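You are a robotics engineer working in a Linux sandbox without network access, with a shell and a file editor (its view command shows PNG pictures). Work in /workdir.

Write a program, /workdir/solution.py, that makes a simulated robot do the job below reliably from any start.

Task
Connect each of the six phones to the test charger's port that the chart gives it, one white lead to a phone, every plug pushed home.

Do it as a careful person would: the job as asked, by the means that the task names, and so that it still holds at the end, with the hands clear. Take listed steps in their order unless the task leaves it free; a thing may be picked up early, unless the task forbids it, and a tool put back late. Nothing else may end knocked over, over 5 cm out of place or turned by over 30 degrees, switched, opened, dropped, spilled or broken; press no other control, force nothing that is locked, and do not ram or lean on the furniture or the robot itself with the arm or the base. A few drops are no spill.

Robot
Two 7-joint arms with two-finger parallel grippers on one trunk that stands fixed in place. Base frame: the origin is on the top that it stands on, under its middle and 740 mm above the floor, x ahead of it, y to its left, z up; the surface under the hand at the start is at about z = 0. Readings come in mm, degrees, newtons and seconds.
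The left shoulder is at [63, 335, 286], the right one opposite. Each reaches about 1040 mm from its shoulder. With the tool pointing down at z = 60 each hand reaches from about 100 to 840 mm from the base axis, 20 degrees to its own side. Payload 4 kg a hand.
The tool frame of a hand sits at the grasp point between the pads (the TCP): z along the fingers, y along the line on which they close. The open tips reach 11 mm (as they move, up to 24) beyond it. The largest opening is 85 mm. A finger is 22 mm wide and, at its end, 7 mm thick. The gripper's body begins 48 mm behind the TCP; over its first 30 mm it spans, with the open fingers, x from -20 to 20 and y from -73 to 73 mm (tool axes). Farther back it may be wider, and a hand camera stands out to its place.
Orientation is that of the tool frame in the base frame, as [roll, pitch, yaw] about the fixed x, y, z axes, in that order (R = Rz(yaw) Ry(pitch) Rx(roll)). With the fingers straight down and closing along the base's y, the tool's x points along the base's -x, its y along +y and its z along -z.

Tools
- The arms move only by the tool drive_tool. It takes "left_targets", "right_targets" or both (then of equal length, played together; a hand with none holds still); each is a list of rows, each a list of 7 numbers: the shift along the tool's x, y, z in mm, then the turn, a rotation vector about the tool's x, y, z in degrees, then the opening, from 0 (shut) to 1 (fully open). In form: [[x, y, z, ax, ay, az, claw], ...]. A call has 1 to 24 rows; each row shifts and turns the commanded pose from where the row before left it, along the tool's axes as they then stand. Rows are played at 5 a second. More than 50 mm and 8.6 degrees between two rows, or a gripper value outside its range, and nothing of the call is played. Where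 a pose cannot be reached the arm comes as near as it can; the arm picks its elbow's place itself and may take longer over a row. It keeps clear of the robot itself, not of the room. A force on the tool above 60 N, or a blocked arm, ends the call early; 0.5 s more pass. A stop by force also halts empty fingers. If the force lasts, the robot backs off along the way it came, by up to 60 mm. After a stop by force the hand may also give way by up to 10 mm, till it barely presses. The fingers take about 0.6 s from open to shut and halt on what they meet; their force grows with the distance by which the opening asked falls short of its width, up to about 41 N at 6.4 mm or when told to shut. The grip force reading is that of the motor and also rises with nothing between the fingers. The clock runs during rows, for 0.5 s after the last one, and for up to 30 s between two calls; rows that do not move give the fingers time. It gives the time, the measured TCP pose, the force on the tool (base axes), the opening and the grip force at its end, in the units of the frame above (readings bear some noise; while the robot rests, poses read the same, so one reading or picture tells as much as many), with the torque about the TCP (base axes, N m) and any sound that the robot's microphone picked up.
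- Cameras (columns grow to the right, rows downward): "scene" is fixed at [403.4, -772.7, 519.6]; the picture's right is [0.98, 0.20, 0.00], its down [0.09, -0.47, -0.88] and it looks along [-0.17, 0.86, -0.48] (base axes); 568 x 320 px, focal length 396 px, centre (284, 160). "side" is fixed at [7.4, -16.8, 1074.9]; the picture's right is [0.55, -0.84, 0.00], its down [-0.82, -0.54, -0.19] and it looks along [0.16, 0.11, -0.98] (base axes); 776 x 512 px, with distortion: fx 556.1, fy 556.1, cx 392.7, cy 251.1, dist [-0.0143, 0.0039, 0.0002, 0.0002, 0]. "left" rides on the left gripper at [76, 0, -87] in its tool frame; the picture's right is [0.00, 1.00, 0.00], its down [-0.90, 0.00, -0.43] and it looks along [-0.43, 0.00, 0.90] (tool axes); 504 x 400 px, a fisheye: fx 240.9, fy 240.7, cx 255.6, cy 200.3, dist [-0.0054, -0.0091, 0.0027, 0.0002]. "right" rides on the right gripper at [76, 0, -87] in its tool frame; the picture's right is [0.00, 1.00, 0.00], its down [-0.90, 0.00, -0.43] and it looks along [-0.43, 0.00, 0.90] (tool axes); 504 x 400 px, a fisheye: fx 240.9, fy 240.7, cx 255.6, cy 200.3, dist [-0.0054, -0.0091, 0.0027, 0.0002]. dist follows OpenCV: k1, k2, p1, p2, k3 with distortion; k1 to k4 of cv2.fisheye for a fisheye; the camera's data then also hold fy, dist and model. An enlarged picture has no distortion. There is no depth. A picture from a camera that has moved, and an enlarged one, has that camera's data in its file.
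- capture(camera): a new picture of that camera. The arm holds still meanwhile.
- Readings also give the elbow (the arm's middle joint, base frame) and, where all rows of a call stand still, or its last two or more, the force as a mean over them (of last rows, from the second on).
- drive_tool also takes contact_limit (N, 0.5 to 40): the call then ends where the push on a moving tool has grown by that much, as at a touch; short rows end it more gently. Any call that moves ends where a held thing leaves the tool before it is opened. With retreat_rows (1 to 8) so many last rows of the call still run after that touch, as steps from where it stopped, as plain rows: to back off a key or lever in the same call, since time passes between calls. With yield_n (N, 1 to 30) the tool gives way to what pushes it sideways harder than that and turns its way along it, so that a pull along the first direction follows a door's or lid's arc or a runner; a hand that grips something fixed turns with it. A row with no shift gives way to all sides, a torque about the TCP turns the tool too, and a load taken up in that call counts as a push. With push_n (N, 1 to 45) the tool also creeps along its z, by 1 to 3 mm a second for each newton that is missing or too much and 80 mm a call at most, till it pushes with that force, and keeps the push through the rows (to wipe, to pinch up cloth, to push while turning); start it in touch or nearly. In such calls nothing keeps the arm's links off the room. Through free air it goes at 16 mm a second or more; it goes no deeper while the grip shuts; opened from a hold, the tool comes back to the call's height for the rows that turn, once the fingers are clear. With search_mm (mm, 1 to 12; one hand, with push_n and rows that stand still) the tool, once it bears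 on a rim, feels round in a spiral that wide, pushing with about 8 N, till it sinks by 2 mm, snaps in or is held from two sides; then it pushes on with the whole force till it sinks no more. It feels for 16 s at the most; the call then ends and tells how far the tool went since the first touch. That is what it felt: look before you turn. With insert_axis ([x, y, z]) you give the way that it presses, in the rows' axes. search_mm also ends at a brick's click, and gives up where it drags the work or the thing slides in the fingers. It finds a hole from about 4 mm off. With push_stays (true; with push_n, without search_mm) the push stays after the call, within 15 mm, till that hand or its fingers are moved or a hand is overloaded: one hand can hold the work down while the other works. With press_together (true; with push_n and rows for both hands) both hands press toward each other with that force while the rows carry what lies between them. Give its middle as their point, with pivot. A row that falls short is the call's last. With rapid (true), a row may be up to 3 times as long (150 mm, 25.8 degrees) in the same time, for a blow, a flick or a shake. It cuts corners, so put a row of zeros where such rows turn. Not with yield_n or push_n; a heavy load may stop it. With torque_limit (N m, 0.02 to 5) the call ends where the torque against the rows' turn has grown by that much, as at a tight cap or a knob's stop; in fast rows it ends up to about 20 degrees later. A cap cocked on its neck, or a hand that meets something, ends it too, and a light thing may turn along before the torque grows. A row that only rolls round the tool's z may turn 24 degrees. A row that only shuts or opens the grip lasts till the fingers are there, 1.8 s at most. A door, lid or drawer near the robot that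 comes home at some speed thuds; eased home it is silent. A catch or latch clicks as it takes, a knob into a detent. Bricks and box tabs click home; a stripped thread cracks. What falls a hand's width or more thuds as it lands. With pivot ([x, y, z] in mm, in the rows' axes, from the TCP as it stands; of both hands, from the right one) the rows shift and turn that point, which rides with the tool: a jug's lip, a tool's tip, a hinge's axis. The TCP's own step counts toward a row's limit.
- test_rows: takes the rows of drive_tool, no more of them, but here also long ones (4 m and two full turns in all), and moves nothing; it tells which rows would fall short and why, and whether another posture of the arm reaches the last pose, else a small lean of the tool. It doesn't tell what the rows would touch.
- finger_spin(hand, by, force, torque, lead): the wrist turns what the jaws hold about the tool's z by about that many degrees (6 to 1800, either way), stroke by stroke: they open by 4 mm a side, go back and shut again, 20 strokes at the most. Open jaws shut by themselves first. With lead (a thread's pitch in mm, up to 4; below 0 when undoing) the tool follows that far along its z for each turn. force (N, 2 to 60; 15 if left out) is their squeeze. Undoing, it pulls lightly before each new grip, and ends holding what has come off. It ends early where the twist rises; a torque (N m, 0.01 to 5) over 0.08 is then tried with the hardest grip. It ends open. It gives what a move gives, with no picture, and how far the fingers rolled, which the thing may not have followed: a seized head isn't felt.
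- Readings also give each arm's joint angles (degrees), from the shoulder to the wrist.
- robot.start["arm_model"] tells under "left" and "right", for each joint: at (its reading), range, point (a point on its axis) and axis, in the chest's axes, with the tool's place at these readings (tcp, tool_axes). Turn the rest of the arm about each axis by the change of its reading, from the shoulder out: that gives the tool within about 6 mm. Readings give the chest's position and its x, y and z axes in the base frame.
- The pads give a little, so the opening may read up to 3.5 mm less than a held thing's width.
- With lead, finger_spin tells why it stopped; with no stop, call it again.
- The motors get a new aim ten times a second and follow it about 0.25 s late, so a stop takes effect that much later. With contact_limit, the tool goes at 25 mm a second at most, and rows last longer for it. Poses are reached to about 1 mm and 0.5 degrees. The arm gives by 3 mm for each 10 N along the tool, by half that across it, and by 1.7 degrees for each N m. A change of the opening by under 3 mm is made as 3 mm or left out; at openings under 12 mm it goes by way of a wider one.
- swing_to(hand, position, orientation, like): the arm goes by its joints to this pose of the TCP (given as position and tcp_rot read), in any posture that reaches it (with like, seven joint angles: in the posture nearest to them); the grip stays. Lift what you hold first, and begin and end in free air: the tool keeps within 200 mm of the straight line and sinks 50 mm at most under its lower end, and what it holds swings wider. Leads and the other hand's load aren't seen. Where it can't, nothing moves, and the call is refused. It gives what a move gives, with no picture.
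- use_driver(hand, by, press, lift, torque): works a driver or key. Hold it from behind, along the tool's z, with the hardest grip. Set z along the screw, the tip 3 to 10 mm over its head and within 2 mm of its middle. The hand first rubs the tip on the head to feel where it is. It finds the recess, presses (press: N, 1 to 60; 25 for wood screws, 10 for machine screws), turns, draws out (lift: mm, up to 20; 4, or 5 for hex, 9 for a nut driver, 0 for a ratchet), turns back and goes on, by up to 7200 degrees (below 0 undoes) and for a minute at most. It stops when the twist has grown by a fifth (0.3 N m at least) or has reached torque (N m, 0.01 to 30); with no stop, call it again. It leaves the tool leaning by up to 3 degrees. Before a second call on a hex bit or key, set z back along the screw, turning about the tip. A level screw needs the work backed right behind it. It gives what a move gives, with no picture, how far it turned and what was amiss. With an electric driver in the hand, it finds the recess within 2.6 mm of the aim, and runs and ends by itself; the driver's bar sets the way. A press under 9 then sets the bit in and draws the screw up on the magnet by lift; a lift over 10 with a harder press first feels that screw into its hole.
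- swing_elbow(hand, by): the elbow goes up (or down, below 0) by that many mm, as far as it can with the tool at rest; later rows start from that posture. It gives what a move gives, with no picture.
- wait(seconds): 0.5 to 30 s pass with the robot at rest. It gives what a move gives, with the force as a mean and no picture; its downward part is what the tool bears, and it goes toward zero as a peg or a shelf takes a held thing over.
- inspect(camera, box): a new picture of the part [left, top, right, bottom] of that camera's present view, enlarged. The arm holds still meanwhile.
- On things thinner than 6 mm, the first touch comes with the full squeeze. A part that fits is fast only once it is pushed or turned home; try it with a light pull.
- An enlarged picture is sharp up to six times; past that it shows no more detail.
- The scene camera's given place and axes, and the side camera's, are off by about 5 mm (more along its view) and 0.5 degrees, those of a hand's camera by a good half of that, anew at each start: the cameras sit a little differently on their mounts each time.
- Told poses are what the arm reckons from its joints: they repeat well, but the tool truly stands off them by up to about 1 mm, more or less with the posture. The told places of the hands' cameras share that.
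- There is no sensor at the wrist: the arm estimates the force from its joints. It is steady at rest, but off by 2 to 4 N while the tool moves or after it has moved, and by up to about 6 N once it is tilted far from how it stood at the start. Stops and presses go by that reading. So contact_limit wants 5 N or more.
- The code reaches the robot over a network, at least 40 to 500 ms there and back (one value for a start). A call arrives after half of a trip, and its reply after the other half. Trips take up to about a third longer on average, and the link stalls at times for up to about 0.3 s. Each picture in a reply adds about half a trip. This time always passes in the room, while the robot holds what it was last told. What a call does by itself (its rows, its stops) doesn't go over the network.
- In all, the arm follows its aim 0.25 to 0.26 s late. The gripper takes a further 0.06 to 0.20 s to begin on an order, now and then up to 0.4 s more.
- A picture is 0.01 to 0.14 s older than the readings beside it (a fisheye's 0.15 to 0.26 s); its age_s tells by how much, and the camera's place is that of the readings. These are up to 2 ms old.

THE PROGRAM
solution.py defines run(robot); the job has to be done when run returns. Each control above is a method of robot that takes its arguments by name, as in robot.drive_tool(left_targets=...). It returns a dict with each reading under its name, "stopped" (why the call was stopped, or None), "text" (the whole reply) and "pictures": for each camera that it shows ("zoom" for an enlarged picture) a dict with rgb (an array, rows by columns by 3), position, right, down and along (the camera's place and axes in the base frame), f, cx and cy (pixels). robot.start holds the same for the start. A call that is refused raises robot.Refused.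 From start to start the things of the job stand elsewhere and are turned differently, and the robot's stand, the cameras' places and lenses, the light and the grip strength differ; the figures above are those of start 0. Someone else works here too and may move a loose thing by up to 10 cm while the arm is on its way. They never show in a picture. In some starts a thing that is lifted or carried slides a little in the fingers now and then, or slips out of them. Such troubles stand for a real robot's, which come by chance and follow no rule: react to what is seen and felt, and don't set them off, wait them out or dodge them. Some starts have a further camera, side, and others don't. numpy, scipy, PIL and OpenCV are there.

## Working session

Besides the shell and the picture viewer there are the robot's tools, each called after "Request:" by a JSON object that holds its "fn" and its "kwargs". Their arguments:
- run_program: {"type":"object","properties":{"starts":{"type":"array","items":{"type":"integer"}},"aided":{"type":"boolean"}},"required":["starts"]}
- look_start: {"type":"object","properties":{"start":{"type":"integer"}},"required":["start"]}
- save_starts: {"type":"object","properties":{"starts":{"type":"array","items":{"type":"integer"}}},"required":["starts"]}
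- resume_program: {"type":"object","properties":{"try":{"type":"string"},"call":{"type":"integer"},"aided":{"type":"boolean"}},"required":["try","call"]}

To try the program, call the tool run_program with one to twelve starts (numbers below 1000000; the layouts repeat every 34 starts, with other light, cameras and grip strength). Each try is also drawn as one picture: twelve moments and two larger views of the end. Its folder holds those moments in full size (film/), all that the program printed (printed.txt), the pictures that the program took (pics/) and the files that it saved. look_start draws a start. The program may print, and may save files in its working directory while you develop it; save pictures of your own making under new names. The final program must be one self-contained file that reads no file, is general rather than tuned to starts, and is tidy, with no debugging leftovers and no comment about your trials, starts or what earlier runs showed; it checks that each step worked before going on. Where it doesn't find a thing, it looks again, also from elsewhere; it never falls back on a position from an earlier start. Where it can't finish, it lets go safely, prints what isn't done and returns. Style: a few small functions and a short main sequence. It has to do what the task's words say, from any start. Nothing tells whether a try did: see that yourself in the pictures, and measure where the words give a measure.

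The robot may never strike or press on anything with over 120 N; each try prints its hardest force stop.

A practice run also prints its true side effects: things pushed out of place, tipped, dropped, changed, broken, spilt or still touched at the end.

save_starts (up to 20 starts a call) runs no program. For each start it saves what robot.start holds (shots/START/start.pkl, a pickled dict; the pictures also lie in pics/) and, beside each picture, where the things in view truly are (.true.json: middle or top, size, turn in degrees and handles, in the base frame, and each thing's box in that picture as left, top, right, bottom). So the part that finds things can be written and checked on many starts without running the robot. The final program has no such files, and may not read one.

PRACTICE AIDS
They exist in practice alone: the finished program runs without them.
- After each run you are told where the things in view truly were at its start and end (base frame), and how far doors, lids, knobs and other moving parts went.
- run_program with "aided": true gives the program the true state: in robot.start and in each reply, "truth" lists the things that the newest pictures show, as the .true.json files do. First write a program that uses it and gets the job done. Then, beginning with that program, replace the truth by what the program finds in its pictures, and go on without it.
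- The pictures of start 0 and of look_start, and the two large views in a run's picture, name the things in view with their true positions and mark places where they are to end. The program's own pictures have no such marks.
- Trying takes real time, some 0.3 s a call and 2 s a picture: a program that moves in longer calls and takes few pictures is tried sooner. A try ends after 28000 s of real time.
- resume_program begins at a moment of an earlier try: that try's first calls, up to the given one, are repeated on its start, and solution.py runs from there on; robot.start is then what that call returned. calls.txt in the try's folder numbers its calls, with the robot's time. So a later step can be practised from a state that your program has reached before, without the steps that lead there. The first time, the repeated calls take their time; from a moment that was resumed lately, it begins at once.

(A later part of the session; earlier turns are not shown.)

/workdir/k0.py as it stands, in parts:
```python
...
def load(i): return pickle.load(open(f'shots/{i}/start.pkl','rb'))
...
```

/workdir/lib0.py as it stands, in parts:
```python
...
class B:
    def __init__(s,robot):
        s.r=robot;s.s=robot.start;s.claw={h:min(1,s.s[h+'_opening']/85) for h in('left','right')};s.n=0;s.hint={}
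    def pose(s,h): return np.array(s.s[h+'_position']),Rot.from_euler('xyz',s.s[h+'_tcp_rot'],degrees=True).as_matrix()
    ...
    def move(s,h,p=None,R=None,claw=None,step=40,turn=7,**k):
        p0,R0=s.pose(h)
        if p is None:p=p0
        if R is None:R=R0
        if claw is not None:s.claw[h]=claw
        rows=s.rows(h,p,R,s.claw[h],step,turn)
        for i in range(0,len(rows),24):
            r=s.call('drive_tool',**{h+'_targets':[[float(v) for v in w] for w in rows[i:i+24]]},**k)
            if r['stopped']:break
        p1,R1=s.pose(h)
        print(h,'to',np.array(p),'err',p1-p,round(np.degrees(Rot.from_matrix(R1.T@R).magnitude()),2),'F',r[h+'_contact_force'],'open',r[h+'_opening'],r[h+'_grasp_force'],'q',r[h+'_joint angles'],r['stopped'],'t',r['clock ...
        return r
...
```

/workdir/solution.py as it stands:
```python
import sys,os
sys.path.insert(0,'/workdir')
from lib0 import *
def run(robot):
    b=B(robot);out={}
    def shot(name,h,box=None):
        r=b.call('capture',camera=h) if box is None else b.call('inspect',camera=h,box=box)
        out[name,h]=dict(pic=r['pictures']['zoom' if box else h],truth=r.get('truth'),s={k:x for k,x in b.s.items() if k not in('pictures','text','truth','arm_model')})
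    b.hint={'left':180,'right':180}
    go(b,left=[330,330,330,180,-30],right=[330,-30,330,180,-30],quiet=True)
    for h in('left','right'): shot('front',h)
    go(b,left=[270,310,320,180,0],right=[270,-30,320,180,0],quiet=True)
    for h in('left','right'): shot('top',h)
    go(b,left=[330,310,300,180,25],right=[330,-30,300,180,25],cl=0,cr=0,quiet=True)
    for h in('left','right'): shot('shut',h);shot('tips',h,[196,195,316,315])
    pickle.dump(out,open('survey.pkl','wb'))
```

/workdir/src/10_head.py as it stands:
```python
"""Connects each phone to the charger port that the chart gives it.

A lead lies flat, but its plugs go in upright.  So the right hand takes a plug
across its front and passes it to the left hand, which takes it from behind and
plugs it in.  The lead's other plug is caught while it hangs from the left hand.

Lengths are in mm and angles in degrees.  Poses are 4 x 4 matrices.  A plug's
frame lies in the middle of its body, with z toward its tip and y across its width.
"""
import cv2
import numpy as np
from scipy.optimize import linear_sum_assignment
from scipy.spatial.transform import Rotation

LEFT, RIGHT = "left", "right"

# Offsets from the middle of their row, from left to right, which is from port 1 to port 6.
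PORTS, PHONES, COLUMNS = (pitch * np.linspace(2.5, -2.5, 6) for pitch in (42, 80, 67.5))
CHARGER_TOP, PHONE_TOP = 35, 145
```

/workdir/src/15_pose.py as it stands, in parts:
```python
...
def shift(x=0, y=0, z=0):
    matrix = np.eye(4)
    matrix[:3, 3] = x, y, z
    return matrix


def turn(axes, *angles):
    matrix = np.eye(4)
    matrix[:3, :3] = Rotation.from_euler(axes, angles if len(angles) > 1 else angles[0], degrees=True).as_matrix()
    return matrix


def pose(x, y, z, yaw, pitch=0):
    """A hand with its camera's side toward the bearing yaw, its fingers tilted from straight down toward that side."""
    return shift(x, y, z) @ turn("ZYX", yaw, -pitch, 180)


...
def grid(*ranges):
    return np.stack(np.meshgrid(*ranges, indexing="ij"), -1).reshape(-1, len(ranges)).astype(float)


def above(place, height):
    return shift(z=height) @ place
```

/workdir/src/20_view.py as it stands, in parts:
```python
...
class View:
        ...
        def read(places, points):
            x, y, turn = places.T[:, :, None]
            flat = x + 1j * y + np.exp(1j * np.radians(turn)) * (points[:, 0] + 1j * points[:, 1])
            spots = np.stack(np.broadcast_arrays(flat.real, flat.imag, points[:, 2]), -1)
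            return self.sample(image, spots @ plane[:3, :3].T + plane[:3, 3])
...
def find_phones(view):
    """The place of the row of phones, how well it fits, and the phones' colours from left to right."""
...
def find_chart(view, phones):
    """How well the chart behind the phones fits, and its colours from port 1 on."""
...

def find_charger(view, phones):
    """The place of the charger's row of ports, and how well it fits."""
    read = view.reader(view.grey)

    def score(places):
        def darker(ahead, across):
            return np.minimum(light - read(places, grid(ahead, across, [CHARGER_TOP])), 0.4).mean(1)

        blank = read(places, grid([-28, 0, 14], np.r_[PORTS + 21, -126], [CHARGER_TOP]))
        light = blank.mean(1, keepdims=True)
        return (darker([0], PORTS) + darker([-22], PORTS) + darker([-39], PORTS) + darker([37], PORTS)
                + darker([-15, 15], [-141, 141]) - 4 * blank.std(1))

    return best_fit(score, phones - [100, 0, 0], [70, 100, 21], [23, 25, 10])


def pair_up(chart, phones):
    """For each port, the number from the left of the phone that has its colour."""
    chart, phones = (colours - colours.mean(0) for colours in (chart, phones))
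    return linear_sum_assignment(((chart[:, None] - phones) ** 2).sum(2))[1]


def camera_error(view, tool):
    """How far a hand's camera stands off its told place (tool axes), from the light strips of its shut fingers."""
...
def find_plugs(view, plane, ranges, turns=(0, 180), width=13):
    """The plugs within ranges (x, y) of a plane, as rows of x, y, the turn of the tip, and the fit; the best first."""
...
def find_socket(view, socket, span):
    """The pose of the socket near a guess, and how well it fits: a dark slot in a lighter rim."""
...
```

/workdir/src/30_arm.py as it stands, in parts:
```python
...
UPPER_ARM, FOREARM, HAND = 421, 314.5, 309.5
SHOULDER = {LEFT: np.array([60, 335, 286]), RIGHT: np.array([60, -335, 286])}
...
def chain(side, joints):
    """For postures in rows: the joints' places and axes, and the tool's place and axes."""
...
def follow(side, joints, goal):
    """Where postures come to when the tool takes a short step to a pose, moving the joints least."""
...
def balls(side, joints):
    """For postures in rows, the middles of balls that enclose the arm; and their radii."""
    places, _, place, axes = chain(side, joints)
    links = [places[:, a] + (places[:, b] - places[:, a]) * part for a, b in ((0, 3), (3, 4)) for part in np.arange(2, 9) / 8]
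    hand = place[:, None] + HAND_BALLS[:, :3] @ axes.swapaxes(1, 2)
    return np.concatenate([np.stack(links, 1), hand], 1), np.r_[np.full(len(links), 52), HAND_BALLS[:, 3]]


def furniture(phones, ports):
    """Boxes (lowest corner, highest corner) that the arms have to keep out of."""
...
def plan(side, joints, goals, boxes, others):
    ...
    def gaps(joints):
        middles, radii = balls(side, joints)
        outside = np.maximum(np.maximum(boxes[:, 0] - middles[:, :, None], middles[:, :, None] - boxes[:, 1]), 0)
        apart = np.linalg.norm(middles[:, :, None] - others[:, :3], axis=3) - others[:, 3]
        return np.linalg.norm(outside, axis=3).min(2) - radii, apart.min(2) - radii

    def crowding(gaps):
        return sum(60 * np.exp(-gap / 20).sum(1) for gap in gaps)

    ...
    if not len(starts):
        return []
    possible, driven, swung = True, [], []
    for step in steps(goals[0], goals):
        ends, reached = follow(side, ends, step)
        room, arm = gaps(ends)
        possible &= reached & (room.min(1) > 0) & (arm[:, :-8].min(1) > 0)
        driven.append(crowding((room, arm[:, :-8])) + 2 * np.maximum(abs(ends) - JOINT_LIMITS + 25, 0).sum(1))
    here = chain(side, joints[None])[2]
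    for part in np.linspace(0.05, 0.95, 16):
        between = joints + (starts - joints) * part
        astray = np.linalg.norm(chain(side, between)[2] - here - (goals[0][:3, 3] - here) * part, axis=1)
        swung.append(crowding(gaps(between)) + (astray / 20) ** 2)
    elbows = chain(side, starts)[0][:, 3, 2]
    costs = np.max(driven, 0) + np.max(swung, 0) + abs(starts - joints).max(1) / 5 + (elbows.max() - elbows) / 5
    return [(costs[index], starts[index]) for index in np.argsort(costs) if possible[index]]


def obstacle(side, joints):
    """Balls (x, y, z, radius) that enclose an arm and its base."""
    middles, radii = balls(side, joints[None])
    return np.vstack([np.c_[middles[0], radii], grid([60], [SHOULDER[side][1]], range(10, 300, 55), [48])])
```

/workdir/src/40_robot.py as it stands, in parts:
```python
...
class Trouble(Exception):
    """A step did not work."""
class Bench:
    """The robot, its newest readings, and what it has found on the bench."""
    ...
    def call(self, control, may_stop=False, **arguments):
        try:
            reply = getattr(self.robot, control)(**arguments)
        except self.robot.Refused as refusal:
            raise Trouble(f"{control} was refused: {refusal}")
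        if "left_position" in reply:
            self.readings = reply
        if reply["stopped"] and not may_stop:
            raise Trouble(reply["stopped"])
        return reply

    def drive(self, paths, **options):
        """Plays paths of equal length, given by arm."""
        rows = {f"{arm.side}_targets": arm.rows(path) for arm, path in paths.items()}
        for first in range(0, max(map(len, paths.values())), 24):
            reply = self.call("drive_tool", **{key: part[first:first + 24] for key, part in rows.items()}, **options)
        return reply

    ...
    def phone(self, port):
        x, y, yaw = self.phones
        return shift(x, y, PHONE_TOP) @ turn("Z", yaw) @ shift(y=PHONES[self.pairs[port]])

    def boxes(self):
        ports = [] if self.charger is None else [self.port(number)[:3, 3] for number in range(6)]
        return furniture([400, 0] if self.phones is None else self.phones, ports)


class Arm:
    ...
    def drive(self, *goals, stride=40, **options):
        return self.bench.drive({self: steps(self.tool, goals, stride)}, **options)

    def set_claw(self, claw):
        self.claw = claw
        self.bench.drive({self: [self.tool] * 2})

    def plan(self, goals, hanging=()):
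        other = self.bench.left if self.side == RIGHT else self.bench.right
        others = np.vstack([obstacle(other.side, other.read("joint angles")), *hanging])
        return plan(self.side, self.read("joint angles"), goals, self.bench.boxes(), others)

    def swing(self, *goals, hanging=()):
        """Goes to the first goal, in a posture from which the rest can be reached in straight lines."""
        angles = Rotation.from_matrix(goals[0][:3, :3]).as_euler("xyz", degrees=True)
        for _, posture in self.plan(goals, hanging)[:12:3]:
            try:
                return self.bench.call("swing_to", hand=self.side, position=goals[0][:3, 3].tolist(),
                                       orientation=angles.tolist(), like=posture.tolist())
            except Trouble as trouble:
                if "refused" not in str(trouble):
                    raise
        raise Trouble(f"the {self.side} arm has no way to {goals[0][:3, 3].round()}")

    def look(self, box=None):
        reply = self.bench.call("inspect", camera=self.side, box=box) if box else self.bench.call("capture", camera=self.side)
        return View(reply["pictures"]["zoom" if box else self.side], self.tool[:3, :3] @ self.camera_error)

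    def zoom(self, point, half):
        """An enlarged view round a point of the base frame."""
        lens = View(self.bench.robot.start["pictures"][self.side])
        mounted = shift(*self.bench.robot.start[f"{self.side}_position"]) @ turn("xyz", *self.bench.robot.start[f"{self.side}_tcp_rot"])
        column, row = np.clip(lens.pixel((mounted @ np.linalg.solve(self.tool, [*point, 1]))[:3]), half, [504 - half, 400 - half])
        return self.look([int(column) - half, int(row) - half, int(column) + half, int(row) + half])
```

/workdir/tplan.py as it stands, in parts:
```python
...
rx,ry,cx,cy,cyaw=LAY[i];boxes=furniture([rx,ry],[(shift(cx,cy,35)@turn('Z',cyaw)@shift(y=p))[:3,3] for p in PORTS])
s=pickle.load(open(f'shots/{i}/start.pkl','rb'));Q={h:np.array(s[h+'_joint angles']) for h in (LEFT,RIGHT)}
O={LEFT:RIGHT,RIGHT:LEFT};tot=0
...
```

```bash
cd /workdir; python3 - <<'E'
s=open('src/40_robot.py').read()
s=s[:s.index('\n    def zoom(')]
open('src/40_robot.py','w').write(s)
E
cat >> src/30_arm.py <<'E'


def within_reach(side, goal):
    """The goal, drawn toward the shoulder on its own level as far as the arm needs."""
    wrist = goal[:3, 3] - HAND * goal[:3, 2] - SHOULDER[side]
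    part = np.sqrt((UPPER_ARM + FOREARM - 25) ** 2 - wrist[2] ** 2) / np.linalg.norm(wrist[:2])
    return shift(*wrist[:2] * min(part - 1, 0)) @ goal
E
cat > src/50_job.py <<'E'


# ---------------------------------------------------------------- the job

LANE = 265  # the x of the free strip before the charger, where the hands meet
PARKED = pose(520, 335, 520, 0, 45)
AJAR = 0.38  # an opening that leaves some room on either side of a plug
ACROSS = shift(14, 0, 20) @ turn("YZ", -90, 180)  # a plug's frame in a hand that holds it across its front
BEHIND = 23  # how far behind a plug's middle the left hand takes it
SEATED = 37  # the left hand's height over a socket when its plug is home


def calibrate(arm):
    arm.set_claw(0)
    arm.camera_error = np.zeros(3)
    error, fit = camera_error(arm.look([196, 195, 316, 315]), arm.tool)
    note("calibrate", arm.side, error, fit)
    if fit > 4:
        arm.camera_error = error
    arm.set_claw(1)


def survey(bench):
    """Finds the phones, the charger, and which phone the chart gives each port."""
    bench.left.swing(PARKED)
    calibrate(bench.left)
    y = 100
    for attempt, other in enumerate((100, 0, 200, 250, 50)):
        bench.right.swing(pose(330, y, 300, 180, -42))
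        if attempt == 0:
            calibrate(bench.right)
        view = bench.right.look()
        phones, phones_fit, colours = find_phones(view)
        chart_fit, chart = find_chart(view, phones)
        charger, charger_fit = find_charger(view, phones - [100, 0, 0])
        note("survey", phones, phones_fit, chart_fit, charger, charger_fit)
        middle = min(phones[1], 250)
        if abs(middle - y) < 60 and phones_fit > 1.3 and chart_fit > 0.6 and charger_fit > 1.1:
            bench.phones, bench.charger, bench.pairs = phones, charger, pair_up(chart, colours)
            return
        y = middle if abs(middle - y) >= 60 else other
    raise Trouble("the phones, the chart and the charger were not all found")


def loose_plugs(bench, view, reach):
    """The plugs that lie on the table near the middle of a view."""
    x, y = view.position[:2]
    return find_plugs(view, shift(z=4), ((max(x - reach, 20), min(x + reach, bench.phones[0] + 30)), (y - reach, y + reach)))


def lift_path(arm, plug, ahead=14, flip=0, tilt=0):
    """Down to a plug and up with it; the hand's place is given along the plug, and its turn about the fingertips."""
    grip = shift(*plug[:2]) @ pose(0, 0, 0, plug[2] + 180) @ shift(-ahead) @ turn("ZY", flip, tilt) @ shift(11 * np.sign(tilt), 0, -24.3)
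    inward = np.clip([LANE, SHOULDER[arm.side][1] * 0.4 + 115] - grip[:2, 3], -120, 120)
    return [above(grip, 60), grip, above(grip, 100), within_reach(arm.side, shift(*inward, 380) @ grip)]


def pick(arm, plug, *style):
    """Lifts a lead clear of the table by one of its plugs."""
    arm.set_claw(AJAR)
    arm.swing(*lift_path(arm, plug, *style))
    near = [other for other in loose_plugs(arm.bench, arm.look(), 150) if np.linalg.norm(other[:2] - plug[:2]) < 15]
    note("pick", plug, near)
    if not near:
        raise Trouble("the plug is no longer there")
    path = lift_path(arm, near[0], *style)
    arm.drive(path[0], above(path[1], 15))
    arm.drive(path[1], stride=8)
    close_on_plug(arm)
    arm.drive(*path[2:])


def close_on_plug(arm):
    arm.set_claw(0)
    note("closed", arm.side, arm.read("opening"))
    if not 6 < arm.read("opening") < 15:
        raise Trouble(f"the {arm.side} hand did not get the plug")


def fetch(arm, plug, style):
    """Carries a lead to where the right hand can take it."""
    pick(arm, plug, *style)
    down = lift_path(arm, [225, np.clip(arm.bench.phones[1] - 130, -50, 150), 90], *style)[1]
    path = [within_reach(arm.side, shift(0, -200, 400) @ down), shift(0, -200, 200) @ down, shift(0, -60, 40) @ down, above(down, 2), above(down, 100)]
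    arm.swing(*path)
    arm.drive(*path[1:4])
    arm.set_claw(AJAR)
    arm.drive(path[4])


def take_lead(bench):
    """Leaves a lead hanging from the right hand, which holds one plug across its front."""
    left, right, y = bench.left, bench.right, bench.phones[1]
    for arm, spot in ((right, pose(230, y - 190, 220, -90)), (right, pose(230, min(y + 190, 260), 220, 90)),
                      (left, pose(280, y + 190, 260, 0))):
        arm.set_claw(1)
        arm.swing(spot)
        plugs = loose_plugs(bench, arm.look(), 300)
        note("plugs", arm.side, plugs)
        if arm is left:
            left.swing(PARKED)
        ways = [(way[0][0], number) for number, plug in enumerate(plugs) if (way := right.plan(lift_path(right, plug)))]
        if ways:
            return pick(right, plugs[min(ways)[1]])
    raise Trouble("no lead was found")


def take_over(bench, plug):
    """The left hand takes the plug that the right hand holds, from behind; the cord slips in between its fingers."""
    left, right = bench.left, bench.right
    left.set_claw(0.42)
    left.drive(*[plug @ shift(x, 0, z - BEHIND) for x, z in ((25, -20), (12, -6), (0, 0))], stride=20)
    close_on_plug(left)
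    right.set_claw(AJAR)
    right.drive(right.tool @ shift(z=-90))


def pass_first_plug(bench):
    left, right = bench.left, bench.right
    give = pose(LANE, 160, 455, 90, 60) @ shift(*-ACROSS[:3, 3])
    right.swing(give, give @ shift(z=-90))
    snap(right)
    plug = right.tool @ ACROSS
    left.swing(plug @ shift(25, 0, -70 - BEHIND), plug @ shift(z=-BEHIND))
    snap(left)
    take_over(bench, plug)


def upright(arm, socket, yaw):
    """The pose in which the left hand has its plug home in a socket."""
    return socket @ pose(0, 0, SEATED, yaw if arm.read("opening") > 10.5 else -90)


def catch_second_plug(bench, port):
    """Lets the lead hang from the left hand, and takes its lower plug with the right hand."""
    left, right = bench.left, bench.right
    home = upright(left, bench.phone(port), 0)
    y = min(bench.phone(port)[1, 3], bench.port(port)[1, 3]) - 40
    hang = within_reach(LEFT, shift(*[LANE, y, 470] - home[:3, 3]) @ home @ shift(44))
    left.swing(hang, shift(-60, 0, 60) @ home, above(home, 30), home)
    plug = hang @ shift(-44, 0, 345)
    x, y, z = plug[:3, 3]
    grip = pose(x, y - 16, z - 14, 90, 90)
    looks = [grip @ shift(40, across, -60) for across in (0, 45)]
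    right.set_claw(1)
    right.swing(*looks, grip @ shift(z=-45), grip, grip @ shift(z=-150), hanging=[grid([x], [y], range(110, 450, 30), [5])])
    plane, sights = shift(x, y, z) @ turn("YX", 90, 90), []
    for look in looks:
        right.drive(look)
        view = right.look([156, 120, 356, 320])
        found = find_plugs(view, plane, ((-45, 45), (-50, 50)), (0, 24), 8)
        note("hanging", found)
        if not found:
            raise Trouble("the hanging plug was not seen")
        sights.append((view.position, (plane @ [*found[0][:2], 0, 1])[:3]))
    seen = crossing(sights)
    note("hanging at", seen, plug[:3, 3])
    grip = shift(*seen - [x, y, z]) @ grip
    right.claw = AJAR
    right.drive(grip @ shift(z=-45), grip, stride=20)
    close_on_plug(right)


def plug_in(arm, socket, yaw):
    """Pushes the left hand's plug home, and lets go of it."""
    home = upright(arm, socket, yaw)
    arm.drive(shift(-60, 0, 60) @ home, above(home, 30))
    socket, fit = find_socket(arm.look([214, 172, 298, 256]), socket, 8)
    note("socket", socket[:3, 3], fit)
    home = upright(arm, socket, yaw)
    arm.drive(above(home, 13))
    arm.drive(above(home, 2), contact_limit=6, may_stop=True)
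    note("touch", (np.linalg.inv(home) @ arm.tool)[:3, 3])
    reply = arm.bench.drive({arm: [arm.tool] * 5}, push_n=25, search_mm=4, may_stop=True)
    note("pushed", (np.linalg.inv(home) @ arm.tool)[:3, 3], "snap" in reply["text"], reply["stopped"])
    snap(arm)
    if "snap" not in reply["text"]:
        raise Trouble("the plug did not go home")
    arm.set_claw(AJAR)
    arm.drive(above(home, 30), within_reach(LEFT, above(home, 120)))


def pass_second_plug(bench, port):
    left, right = bench.left, bench.right
    plug = pose(*(right.tool @ [14, 0, 16, 1])[:3], 180 if right.read("opening") < 10.5 else 90)
    home = bench.port(port) @ pose(0, 0, SEATED, 180)
    left.swing(plug @ shift(25, 0, -70 - BEHIND), plug @ shift(z=-BEHIND), shift(-60, 0, 60) @ home, above(home, 30), home)
    snap(left), snap(right)
    take_over(bench, plug)
    right.drive(right.tool @ shift(z=-90))


def connect(bench, port):
    take_lead(bench)
    pass_first_plug(bench)
    catch_second_plug(bench, port)
    plug_in(bench.left, bench.phone(port), 0)
    pass_second_plug(bench, port)
    plug_in(bench.left, bench.port(port), 180)
    bench.left.swing(PARKED)


def run(robot):
    bench = Bench(robot)
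    survey(bench)
    for port in sorted(range(6), key=lambda port: -min(bench.port(port)[1, 3], bench.phone(port)[1, 3])):
        connect(bench, port)
E
cat >> src/20_view.py <<'E'


def crossing(sights):
    """The point nearest to lines of sight, each given by two of its points."""
    across = [np.eye(3) - np.outer(far - eye, far - eye) / np.sum((far - eye) ** 2) for eye, far in sights]
    return np.linalg.solve(sum(across), sum(matrix @ eye for matrix, (eye, _) in zip(across, sights)))
E
sed -i 's/^def find_charger(view, phones):/def find_charger(view, guess):/; s/return best_fit(score, phones - \[100, 0, 0\], \[70, 100, 21\], \[23, 25, 10\])/return best_fit(score, guess, [70, 100, 21], [23, 25, 10])/' src/20_view.py
python3 - <<'E'
exec(''.join(open('/workdir/src/'+f).read() for f in ('10_head.py','15_pose.py')))
np.set_printoptions(precision=2,suppress=True)
print(turn("YX",90,90)[:3,:3]); print(turn("YZ",-90,180)[:3,:3])
g1=shift(100,0)@turn('Z',30)@shift(14)@pose(0,0,0,180+180,15)@shift(11,0,-24.3)
g2=shift(100,0)@pose(0,0,0,30+180)@shift(-14)@turn("ZY",180,15)@shift(11,0,-24.3)
print(g1-g2)
E
```

```text
[[ 0.  1.  0.]
 [ 0.  0. -1.]
 [-1.  0.  0.]]
[[-0. -0. -1.]
 [ 0. -1.  0.]
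 [-1. -0.  0.]]
[[ 0. -0.  0.  0.]
 [-0. -0. -0. -0.]
 [-0.  0.  0. -0.]
 [ 0.  0.  0.  0.]]
```

```bash
cd /workdir; cat > dev_tail.py <<'E'


# ---- dev only
import traceback, pickle, time, os
np.set_printoptions(precision=1, suppress=True, linewidth=200)
LOG = open('log.txt', 'w', buffering=1); CLOCK = [0, 0]; T0 = time.time(); REC = []
def fmt(a):
    if isinstance(a, (float, np.floating)): return f'{a:.2f}'
    if isinstance(a, np.ndarray): return '[' + ' '.join(f'{v:.1f}' if abs(v) > 1.5 else f'{v:.2f}' for v in a.ravel()) + ']'
    if isinstance(a, (list, tuple)): return '(' + ' '.join(map(fmt, a)) + ')'
    return str(a)
def note(*a): LOG.write(f'{CLOCK[1]:3d} {CLOCK[0]:5.0f} ' + ' '.join(map(fmt, a)) + '\n')
def snap(arm):
    if SNAPS: arm.look([206, 180, 306, 280])
def overview(bench):
    if SNAPS and 'side' in bench.robot.start['pictures']: bench.robot.capture(camera='side')
class Proxy:
    def __init__(s, r): s.r = r; s.start = r.start; s.Refused = r.Refused
    def __getattr__(s, name):
        def f(**k):
            CLOCK[1] += 1
            try: r = getattr(s.r, name)(**k)
            except s.Refused as e:
                note('  REFUSED', name, str(e)[:200]); CLOCK[1] -= 1; raise
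            CLOCK[0] = r.get('clock', CLOCK[0])
            REC.append(dict(n=CLOCK[1], name=name, args=k, real=time.time() - T0, **{a: b for a, b in r.items() if a not in ('pictures', 'arm_model')}))
            heard = [l for l in r['text'].split('\n') if 'heard' in l]
            if r['stopped'] and not ('contact_limit' in k or 'push_n' in k) or heard: note('  !', name, r['stopped'] if 'push_n' not in k else '', *heard)
            if name == 'swing_to':
                d = abs(np.array(r[k['hand'] + '_joint angles']) - k['like']).max()
                if d > 15: note('  swing off like', d, np.array(k['like']), np.array(r[k['hand'] + '_joint angles']))
            if CLOCK[1] % 10 == 0: pickle.dump(REC, open('rec.pkl', 'wb'))
            return r
        return f
_run = run
def run(robot):
    p = Proxy(robot)
    try: (DEV or _run)(p)
    except Exception: note(traceback.format_exc(limit=-4))
    note('END real', time.time() - T0); pickle.dump(REC, open('rec.pkl', 'wb'))
E
cat > build.py <<'E'
import sys,glob,re
code=''.join(open(f).read() for f in sorted(glob.glob('/workdir/src/*.py')))
if sys.argv[1]=='final':
    code=''.join(l for l in code.splitlines(True) if not re.match(r'\s*(note|snap|overview)\(',l))
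else:
    code+=f'\nSNAPS={"nosnap" not in sys.argv};DEV=None\n'+open('/workdir/dev_tail.py').read()
    for a in sys.argv[2:]:
        if a.endswith('.py'): code+=open(a).read()
compile(code,'s','exec');open('/workdir/solution.py','w').write(code);print(len(code.splitlines()),'lines')
E
cat > fake.py <<'E'
"""kinematic rehearsal of the real program: python3 fake.py layouts..."""
import sys,glob,pickle,time,traceback
exec(''.join(open(f).read() for f in sorted(glob.glob('/workdir/src/*.py'))))
np.set_printoptions(precision=0,suppress=True,linewidth=200)
D=pickle.load(open('/workdir/v/lay.pkl','rb'));V='-v' in sys.argv
def note(*a): pass
snap=overview=note
O={LEFT:RIGHT,RIGHT:LEFT}
def who(): return '/'.join(f.name for f in traceback.extract_stack() if f.name not in('<module>','run','connect','call','drive','swing','who','swing_to','drive_tool','check','main','attempt','go'))
class Fake:
    class Refused(Exception): pass
    def __init__(s,i):
        s.i=i;s.start=pickle.load(open(f'/workdir/shots/{i}/start.pkl','rb'));s.ph,s.ch,P=D[i];s.plugs=[np.array(p) for p in P]
        s.q={h:np.array(s.start[h+'_joint angles']) for h in O};s.T={h:shift(*s.start[h+'_position'])@turn('xyz',*s.start[h+'_tcp_rot']) for h in O};s.op={h:85 for h in O};s.t=0;s.worst=[]
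        s.boxes=furniture(s.ph,[(shift(*s.ch[:2],35)@turn('Z',s.ch[2])@shift(y=p))[:3,3] for p in PORTS]);s.fetches=0
    def rep(s,**k):
        r=dict(stopped=None,text='heard: snap',clock=s.t)
        for h in O: r.update({h+'_position':s.T[h][:3,3],h+'_tcp_rot':Rotation.from_matrix(s.T[h][:3,:3]).as_euler('xyz',degrees=True),h+'_joint angles':s.q[h],h+'_opening':s.op[h],h+'_contact_force':[0,0,0]})
        return {**r,**k}
    def check(s,h,Q,kind,extra=''):
        m,r=balls(h,np.array(Q));g=np.linalg.norm(np.maximum(np.maximum(s.boxes[:,0]-m[:,:,None],m[:,:,None]-s.boxes[:,1]),0),axis=3)-r[:,None]
        o=obstacle(O[h],s.q[O[h]]);a=(np.linalg.norm(m[:,:,None]-o[:,:3],axis=3)-o[:,3]).min(2)-r
        if kind=='rows': a=a[:,:-8];g=g[:,:-3]
        k=np.unravel_index(g.argmin(),g.shape);bad=g.min()<(15 if kind=='swing' else 3) or a.min()<10 or extra
        if bad or V and kind=='swing': print(f'  {s.i} {who()} {h[0]} {kind} room {g.min():.0f} (box{k[2]} ball{k[1]} at{k[0]}) arm {a.min():.0f} {extra}',s.T[h][:3,3],Q[-1])
    def swing_to(s,hand,position,orientation,like):
        q=np.array(like);Q=s.q[hand]+(q-s.q[hand])*np.linspace(0,1,21)[:,None];pp=chain(hand,Q)[2]
        dev=np.linalg.norm(pp-np.linspace(pp[0],pp[-1],21),axis=1).max();sink=min(pp[0,2],pp[-1,2])-pp[:,2].min()
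        s.t+=abs(q-s.q[hand]).max()/20+.8;s.T[hand]=shift(*position)@turn('xyz',*orientation)
        s.check(hand,Q[1:],'swing',f'dev {dev:.0f} sink {sink:.0f}' if dev>195 or sink>48 else '');s.q[hand]=q;return s.rep()
    def drive_tool(s,**k):
        for h in O:
            rows=k.get(h+'_targets')
            if not rows: continue
            Q=[];ok=True
            for r in rows:
                M=shift(*r[:3]);M[:3,:3]=Rotation.from_rotvec(r[3:6],degrees=True).as_matrix();s.T[h]=s.T[h]@M
                q,g=follow(h,s.q[h][None],s.T[h]);s.q[h]=q[0];Q.append(q[0]);ok&=g[0]
                was=s.op[h];s.op[h]=r[6]*85 or (8 if h==RIGHT and abs(s.T[h][2,2])<.1 else 13)
                if s.T[h][2,3]<45 and abs(s.T[h][2,2])>.5:
                    p=s.T[h][:2,3]
                    if was>20 and r[6]==0:
                        for _ in range(2):
                            if s.plugs: s.plugs.pop(int(np.argmin([np.linalg.norm(o[:2]-p) for o in s.plugs])))
                    elif was<20 and r[6]>0: s.plugs+=[np.array([p[0],p[1]-14,90,1])]*2;s.fetches+=1
            s.t+=len(rows)*.2+.5
            if 'push_n' in k: s.T[h][2,3]-=2
            s.check(h,Q,'rows','' if ok else 'LIMIT')
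        return s.rep()
    def capture(s,camera,box=None):
        T=s.T[camera];return dict(stopped=None,pictures={n:dict(rgb=np.zeros((4,4,3),np.uint8),position=(T@[76,0,-87,1])[:3],right=T[:3,1],down=T[:3,:3]@[-.9,0,-.43],along=T[:3,:3]@[-.43,0,.9]) for n in(camera,'zoom')})
    inspect=capture
    def wait(s,seconds): s.t+=seconds;return s.rep()
exec(open('/workdir/fake_eyes.py').read())
for i in [int(a) for a in sys.argv[1:] if a.isdigit()]:
    F=Fake(i);t=time.time();n=len(F.plugs)
    try: run(F)
    except Trouble as e: print('  ',i,'TROUBLE',e,[f.name for f in traceback.extract_tb(e.__traceback__)][2:],[p[:3] for p in F.plugs])
    if V or '-t' in sys.argv: print(i,F.ph,F.ch,n,'T',round(F.t),'cpu',round(time.time()-t),'fetches',F.fetches)
E
cat > fake_eyes.py <<'E'
camera_error=lambda v,t:(np.zeros(3),5)
find_phones=lambda v:(F.ph,2,None)
find_chart=lambda v,p:(1,None)
find_charger=lambda v,g,*a:(F.ch,2)
pair_up=lambda a,b:[1,0,3,2,5,4]
find_socket=lambda v,s,span:(s,1)
def find_plugs(view,plane,ranges,turns=None,width=13):
    if turns: return [np.array([0,0,0,1.])]
    return [p for p in F.plugs if all(lo<x<hi for x,(lo,hi) in zip(p,ranges))]
E
sed -i 's/^    bench.left.swing(PARKED)\n$//' src/50_job.py; python3 - <<'E'
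s=open('/workdir/src/50_job.py').read()
s=s.replace("""    plug_in(bench.left, bench.port(port), 180)
    bench.left.swing(PARKED)
""","""    plug_in(bench.left, bench.port(port), 180)
    bench.left.swing(PARKED)
    overview(bench)
""")
open('/workdir/src/50_job.py','w').write(s)
E
time python3 fake.py 0 -v 2>&1 | head -40
```

```text
<string>:655: UserWarning: Gimbal lock detected. Setting third angle to zero since it is not possible to uniquely determine all angles.
  0 survey l swing room 59 (box1 ball21 at0) arm 284  [520. 335. 520.] [141.  12. 151.  93. -14.  53.  12.]
  0 survey r swing room 94 (box5 ball23 at0) arm 148  [330. 100. 300.] [79. 22. -5. 95. 49. 66. 75.]
  0 take_lead r swing room 116 (box10 ball14 at1) arm 157  [ 230. -144.  220.] [ 141.    6.   98.  125.   -7.   56. -129.]
  0 take_lead/pick r swing room 63 (box16 ball25 at19) arm 329  [224. -65.  84.] [  64.   24.    7.  128.   -6.   28. -136.]
  0 pass_first_plug r swing room 167 (box10 ball14 at6) arm 210  [265. 136. 453.] [145. -25.  73. 110.  -3.  22.  31.]
  0 pass_first_plug l swing room 95 (box1 ball6 at16) arm 58 dev 108 sink 79 [265. 185. 548.] [ 19. -12.  14.  80. -28. 107.  74.]
  0 catch_second_plug l swing room 94 (box1 ball6 at1) arm 5  [309.  89. 470.] [102.  18.  84.  70. -19. 107. -23.]
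   0 TROUBLE the right arm has no way to [265.  13. 151.] ['connect', 'catch_second_plug', 'swing'] [array([252., 252., -94.]), array([ 153.,  180., -106.]), array([ 194.,  169., -105.]), array([ 307.,  239., -124.]), array([ 342.,  215., -123.]), array([210., 255., -95.]), array([ 257., -196.,  104.]), array([ 297., -185.,  104.]), array([135., -80.,  72.]), array([ 95., -67.,  72.])]
0 [418.  46.   0.] [332.  24.  -0.] 12 T 69 cpu 3 fetches 0
real	0m3.126s
user	0m2.819s
sys	0m0.495s
```

```bash
cd /workdir; python3 - <<'E'
s=open('src/30_arm.py').read()
a=s.index("    here = chain(side, joints[None])[2]");b=s.index("    return [(costs[index]")
s=s[:a]+'''    here, there = chain(side, joints[None])[2][0], goals[0][:3, 3]
    for part in np.linspace(0.05, 0.95, 16):
        between = joints + (starts - joints) * part
        tools = chain(side, between)[2]
        astray = np.linalg.norm(tools - here - (there - here) * part, axis=1)
        sunk = np.maximum(min(here[2], there[2]) - tools[:, 2], 0)
        swung.append(crowding(gaps(between)) + (astray / 20) ** 2 + (sunk / 20) ** 5)
    elbows = chain(side, starts)[0][:, 3, 2]
    costs = (np.max(driven, 0) + np.max(swung, 0) + abs(starts - joints).max(1) / 5 + (elbows.max() - elbows) / 5
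             + abs(starts[:, 0:6:2]).sum(1) / 8)
'''+s[b:]
open('src/30_arm.py','w').write(s)
s=open('src/50_job.py').read()
s=s.replace("for across in (0, 45)]","for across in (60, 20)]")
open('src/50_job.py','w').write(s)
s=open('fake.py').read()
s=s.replace("np.set_printoptions","import warnings;warnings.simplefilter('ignore')\nnp.set_printoptions",1)
open('fake.py','w').write(s)
E
time python3 fake.py 0 -v 2>&1 | cut -c1-170| head -40
```

```text
  0 survey l swing room 59 (box1 ball21 at0) arm 284  [520. 335. 520.] [141.  12. 151.  93. -14.  53.  12.]
  0 survey r swing room 94 (box5 ball23 at0) arm 148  [330. 100. 300.] [79. 22. -5. 95. 49. 66. 75.]
  0 take_lead r swing room 125 (box7 ball24 at6) arm 169  [ 230. -144.  220.] [ -29.   -2.  -75.  125.   -3.   56. -135.]
  0 take_lead/pick r swing room 63 (box16 ball25 at19) arm 329  [224. -65.  84.] [  55.   24.   -5.  128.    4.   28. -147.]
  0 pass_first_plug r swing room 153 (box10 ball14 at7) arm 211  [265. 136. 453.] [145. -25.  73. 110.  -3.  22.  31.]
  0 pass_first_plug l swing room -7 (box3 ball24 at6) arm 19 dev 367 sink 0 [265. 185. 548.] [  31.  -13.   21.   80.  154. -105. -109.]
  0 catch_second_plug l swing room 72 (box3 ball25 at12) arm 5 dev 444 sink 0 [309.  89. 470.] [ -9.  14. -74.  70.  14. 106. -60.]
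  0 catch_second_plug r swing room 23 (box7 ball21 at19) arm 1 dev 199 sink 0 [325.  13. 151.] [   7.   69.   -2.  135.  -97.   91. -157.]
  0 pass_second_plug l swing room 83 (box1 ball6 at0) arm 68  [240.  89. 218.] [ 35.   7. -21. 118.   3.  56. 123.]
  0  l swing room 68 (box7 ball25 at1) arm 226  [520. 335. 520.] [ -7. -10.  -6.  93.  -2.  52.   2.]
  0 take_lead r swing room 83 (box7 ball21 at0) arm 386  [ 230. -144.  220.] [ -29.   -2.  -75.  125.   -3.   56. -135.]
  0 take_lead/pick r swing room 55 (box7 ball22 at19) arm 411  [ 294. -171.   84.] [  12.   23.  -29.  134.   25.   28. -137.]
  0 pass_first_plug r swing room 179 (box10 ball18 at9) arm 206  [265. 136. 453.] [ -42.   15. -103.  110.  -38.   27.   63.]
  0 pass_first_plug l swing room 112 (box2 ball6 at19) arm 58  [265. 185. 548.] [  7. -12.   5.  80. -31. 108.  78.]
   0 TROUBLE the left arm has no way to [309.  47. 470.] ['connect', 'catch_second_plug', 'swing'] [array([252., 252., -94.]), array([ 153.,  180., -106.]), array([ 194.,
0 [418.  46.   0.] [332.  24.  -0.] 12 T 163 cpu 4 fetches 0
real	0m4.760s
user	0m4.282s
sys	0m0.623s
```

```bash
cd /workdir; python3 - <<'E'
s=open('src/30_arm.py').read()
s=s.replace("(astray / 20) ** 2 + (sunk / 20) ** 5","(astray / 40) ** 2 + (sunk / 15) ** 2").replace("abs(starts[:, 0:6:2]).sum(1) / 8","abs(starts[:, 0:6:2]).sum(1) / 4")
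s=s.replace('''

def obstacle(''','''

def stages(side, joints, posture):
    """Poses and postures that cut a swing into parts, each of which keeps the tool near a straight line."""
    between = np.linspace(joints, posture, 13)
    _, _, tools, axes = chain(side, between)
    astray = np.linalg.norm(tools - np.linspace(tools[0], tools[-1], 13), axis=1).max()
    if astray < 160 and tools[:, 2].min() > tools[[0, -1], 2].min() - 35:
        return []
    halfway = shift(*tools[6])
    halfway[:3, :3] = axes[6]
    return stages(side, joints, between[6]) + [(halfway, between[6])] + stages(side, between[6], posture)


def obstacle(''')
open('src/30_arm.py','w').write(s)
s=open('src/40_robot.py').read()
a=s.index("    def plan(self");b=s.index("    def look(")
s=s[:a]+'''    def plan(self, goals):
        other = self.bench.left if self.side == RIGHT else self.bench.right
        return plan(self.side, self.read("joint angles"), goals, self.bench.boxes(),
                    obstacle(other.side, other.read("joint angles")))

    def swing(self, *goals):
        """Goes to the first goal, in a posture from which the rest can be reached in straight lines."""
        for _, posture in self.plan(goals)[:12:3]:
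            try:
                for goal, joints in stages(self.side, self.read("joint angles"), posture) + [(goals[0], posture)]:
                    angles = Rotation.from_matrix(goal[:3, :3]).as_euler("xyz", degrees=True)
                    self.bench.call("swing_to", hand=self.side, position=goal[:3, 3].tolist(),
                                    orientation=angles.tolist(), like=joints.tolist())
                return
            except self.bench.robot.Refused:
                continue
        raise Trouble(f"the {self.side} arm has no way to {goals[0][:3, 3].round()}")

'''+s[b:]
s=s.replace('''        try:
            reply = getattr(self.robot, control)(**arguments)
        except self.robot.Refused as refusal:
            raise Trouble(f"{control} was refused: {refusal}")
''','''        reply = getattr(self.robot, control)(**arguments)
''')
open('src/40_robot.py','w').write(s)
s=open('src/50_job.py').read()
s=s.replace('''    left.swing(hang, shift(-60, 0, 60) @ home, above(home, 30), home)
    plug = hang''','''    plug = hang''')
s=s.replace('''    right.swing(*looks, grip @ shift(z=-45), grip, grip @ shift(z=-150), hanging=[grid([x], [y], range(110, 450, 30), [5])])
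''','''    right.swing(pose(x + 60, min(y, 160) - 200, 260, 90, 90), *looks, grip @ shift(z=-45), grip, grip @ shift(z=-180))
    left.swing(hang, shift(-60, 0, 60) @ home, above(home, 30), home)
''')
open('src/50_job.py','w').write(s)
E
time python3 fake.py 0 -v 2>&1 | cut -c1-170| head -40
```

```text
  0 survey l swing room 59 (box1 ball21 at0) arm 284  [520. 335. 520.] [141.  12. 151.  93. -14.  53.  12.]
  0 survey r swing room 94 (box5 ball23 at0) arm 148  [330. 100. 300.] [79. 22. -5. 95. 49. 66. 75.]
  0 take_lead r swing room 125 (box7 ball24 at6) arm 169  [ 230. -144.  220.] [ -29.   -2.  -75.  125.   -3.   56. -135.]
  0 take_lead/pick r swing room 63 (box16 ball25 at19) arm 329  [224. -65.  84.] [  55.   24.   -5.  128.    4.   28. -147.]
  0 pass_first_plug r swing room 163 (box10 ball18 at9) arm 191  [265. 136. 453.] [-12.  -2. -55. 110. -68.  45.  86.]
  0 pass_first_plug l swing room 126 (box1 ball22 at0) arm 141  [449. 248. 449.] [ 74.  -0.  78.  86. -23.  81.  45.]
  0 pass_first_plug l swing room 105 (box1 ball6 at11) arm 58  [265. 185. 548.] [  7. -12.   5.  80. -31. 108.  78.]
  0 catch_second_plug r swing room 27 (box2 ball6 at19) arm 92  [ 397. -173.  475.] [ 18. -25.   4. 116. -23.  41.  63.]
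  0 catch_second_plug r swing room 20 (box2 ball6 at6) arm 281  [ 494. -358.  507.] [ 54. -37.  46. 123.  22.  11.  39.]
  0 catch_second_plug r swing room 59 (box2 ball6 at0) arm 324  [ 325. -111.  260.] [127. -61. 130. 138. 114. -49. -11.]
  0 catch_second_plug l swing room 101 (box2 ball6 at0) arm 251  [309.  89. 470.] [ 31.   6. -16.  70.   2. 104. -47.]
  0 pass_second_plug l swing room 115 (box7 ball25 at8) arm 68  [240.  89. 218.] [ 35.   7. -21. 118.   3.  56. 123.]
  0  l swing room 68 (box7 ball25 at1) arm 226  [520. 335. 520.] [ -7. -10.  -6.  93.  -2.  52.   2.]
  0 take_lead r swing room 55 (box7 ball21 at1) arm 404  [ 230. -144.  220.] [126.  27. 104. 125. 151. -66.  83.]
  0 take_lead/pick r swing room 48 (box10 ball6 at11) arm 349  [ 294. -171.   84.] [ 77.  32.  57. 134. 133. -37. 120.]
  0 pass_first_plug r swing room 138 (box10 ball6 at0) arm 270  [268.  72. 386.] [ 53.   8.  16.  97. 137. -70. -11.]
  0 pass_first_plug r swing room 176 (box10 ball20 at3) arm 211  [265. 136. 453.] [-12.  -2. -55. 110. 112. -45. -94.]
  0 pass_first_plug l swing room 112 (box2 ball6 at19) arm 58  [265. 185. 548.] [  7. -12.   5.  80. -31. 108.  78.]
  0 catch_second_plug r swing room 107 (box7 ball21 at19) arm 100  [ 325. -153.  260.] [-28.  47.  -3. 136. 116. -87.   1.]
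  0 catch_second_plug l swing room 102 (box2 ball6 at0) arm 251  [309.  47. 470.] [ 42.  11. -10.  65.   2. 105. -51.]
  0 pass_second_plug l swing room 107 (box7 ball25 at9) arm 69  [240.  47. 218.] [ 47.  11. -13. 113.   3.  57. 119.]
  0  l swing room 68 (box7 ball25 at1) arm 227  [520. 335. 520.] [ -7. -10.  -6.  93.  -2.  52.   2.]
  0 take_lead r swing room 70 (box7 ball21 at1) arm 404  [ 230. -144.  220.] [-54. -27. -76. 125. 151. -66.  83.]
  0 take_lead/pick r swing room 85 (box2 ball6 at0) arm 247  [262.  90. 293.] [-14.   5. -72. 130. 102. -11. 100.]
  0 take_lead/pick r swing room 44 (box9 ball24 at19) arm 243  [139. -67.  84.] [ 26.  37. -68. 135.  54.  44. 118.]
  0 pass_first_plug r swing room 64 (box10 ball20 at9) arm 179  [265. 136. 453.] [-12.  -2. -55. 110. -68.  45.  86.]
  0 pass_first_plug l swing room 112 (box2 ball6 at19) arm 58  [265. 185. 548.] [  7. -12.   5.  80. -31. 108.  78.]
  0 catch_second_plug r swing room 112 (box7 ball24 at14) arm 101  [ 325. -234.  260.] [-81.  73. -67. 128. -24.  53. 126.]
  0 catch_second_plug l swing room 106 (box2 ball6 at0) arm 251  [309. -34. 470.] [ 53.  20.  -6.  51.   2. 108. -58.]
  0 pass_second_plug l swing room 116 (box7 ball25 at8) arm 67  [240. -34. 218.] [ 58.  19.  -8. 101.   3.  60. 113.]
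  0  l swing room 69 (box7 ball25 at1) arm 263  [520. 335. 520.] [ -7. -10.  -6.  93.  -2.  52.   2.]
  0 take_lead r swing room 60 (box6 ball20 at8) arm 406  [ 230. -144.  220.] [ -29.   -2.  -75.  125.   -3.   56. -135.]
  0 take_lead r swing room 104 (box10 ball5 at19) arm 91  [230. 236. 220.] [69. 43. -9. 59.  7. 79. 13.]
  0 take_lead/pick r swing room 83 (box11 ball24 at19) arm 92  [251. 238.  84.] [67. 52. -9. 68.  8. 61. 10.]
  0 pass_first_plug r swing room 163 (box10 ball6 at0) arm 150  [265. 136. 453.] [-12.  -2. -55. 110. -68.  45.  86.]
  0 pass_first_plug l swing room 112 (box2 ball6 at19) arm 58  [265. 185. 548.] [  7. -12.   5.  80. -31. 108.  78.]
  0 catch_second_plug r swing room 112 (box7 ball24 at14) arm 101  [ 325. -237.  260.] [-81.  73. -67. 127. -24.  54. 126.]
  0 catch_second_plug l swing room 106 (box2 ball6 at0) arm 251  [309. -37. 470.] [ 53.  21.  -6.  51.   2. 109. -58.]
  0 pass_second_plug l swing room 113 (box7 ball25 at8) arm 69  [240. -37. 218.] [ 58.  20.  -8. 100.   3.  60. 113.]
  0  l swing room 69 (box7 ball25 at1) arm 232  [520. 335. 520.] [ -7. -10.  -6.  93.  -2.  52.   2.]
real	0m14.225s
user	0m12.542s
sys	0m1.850s
```

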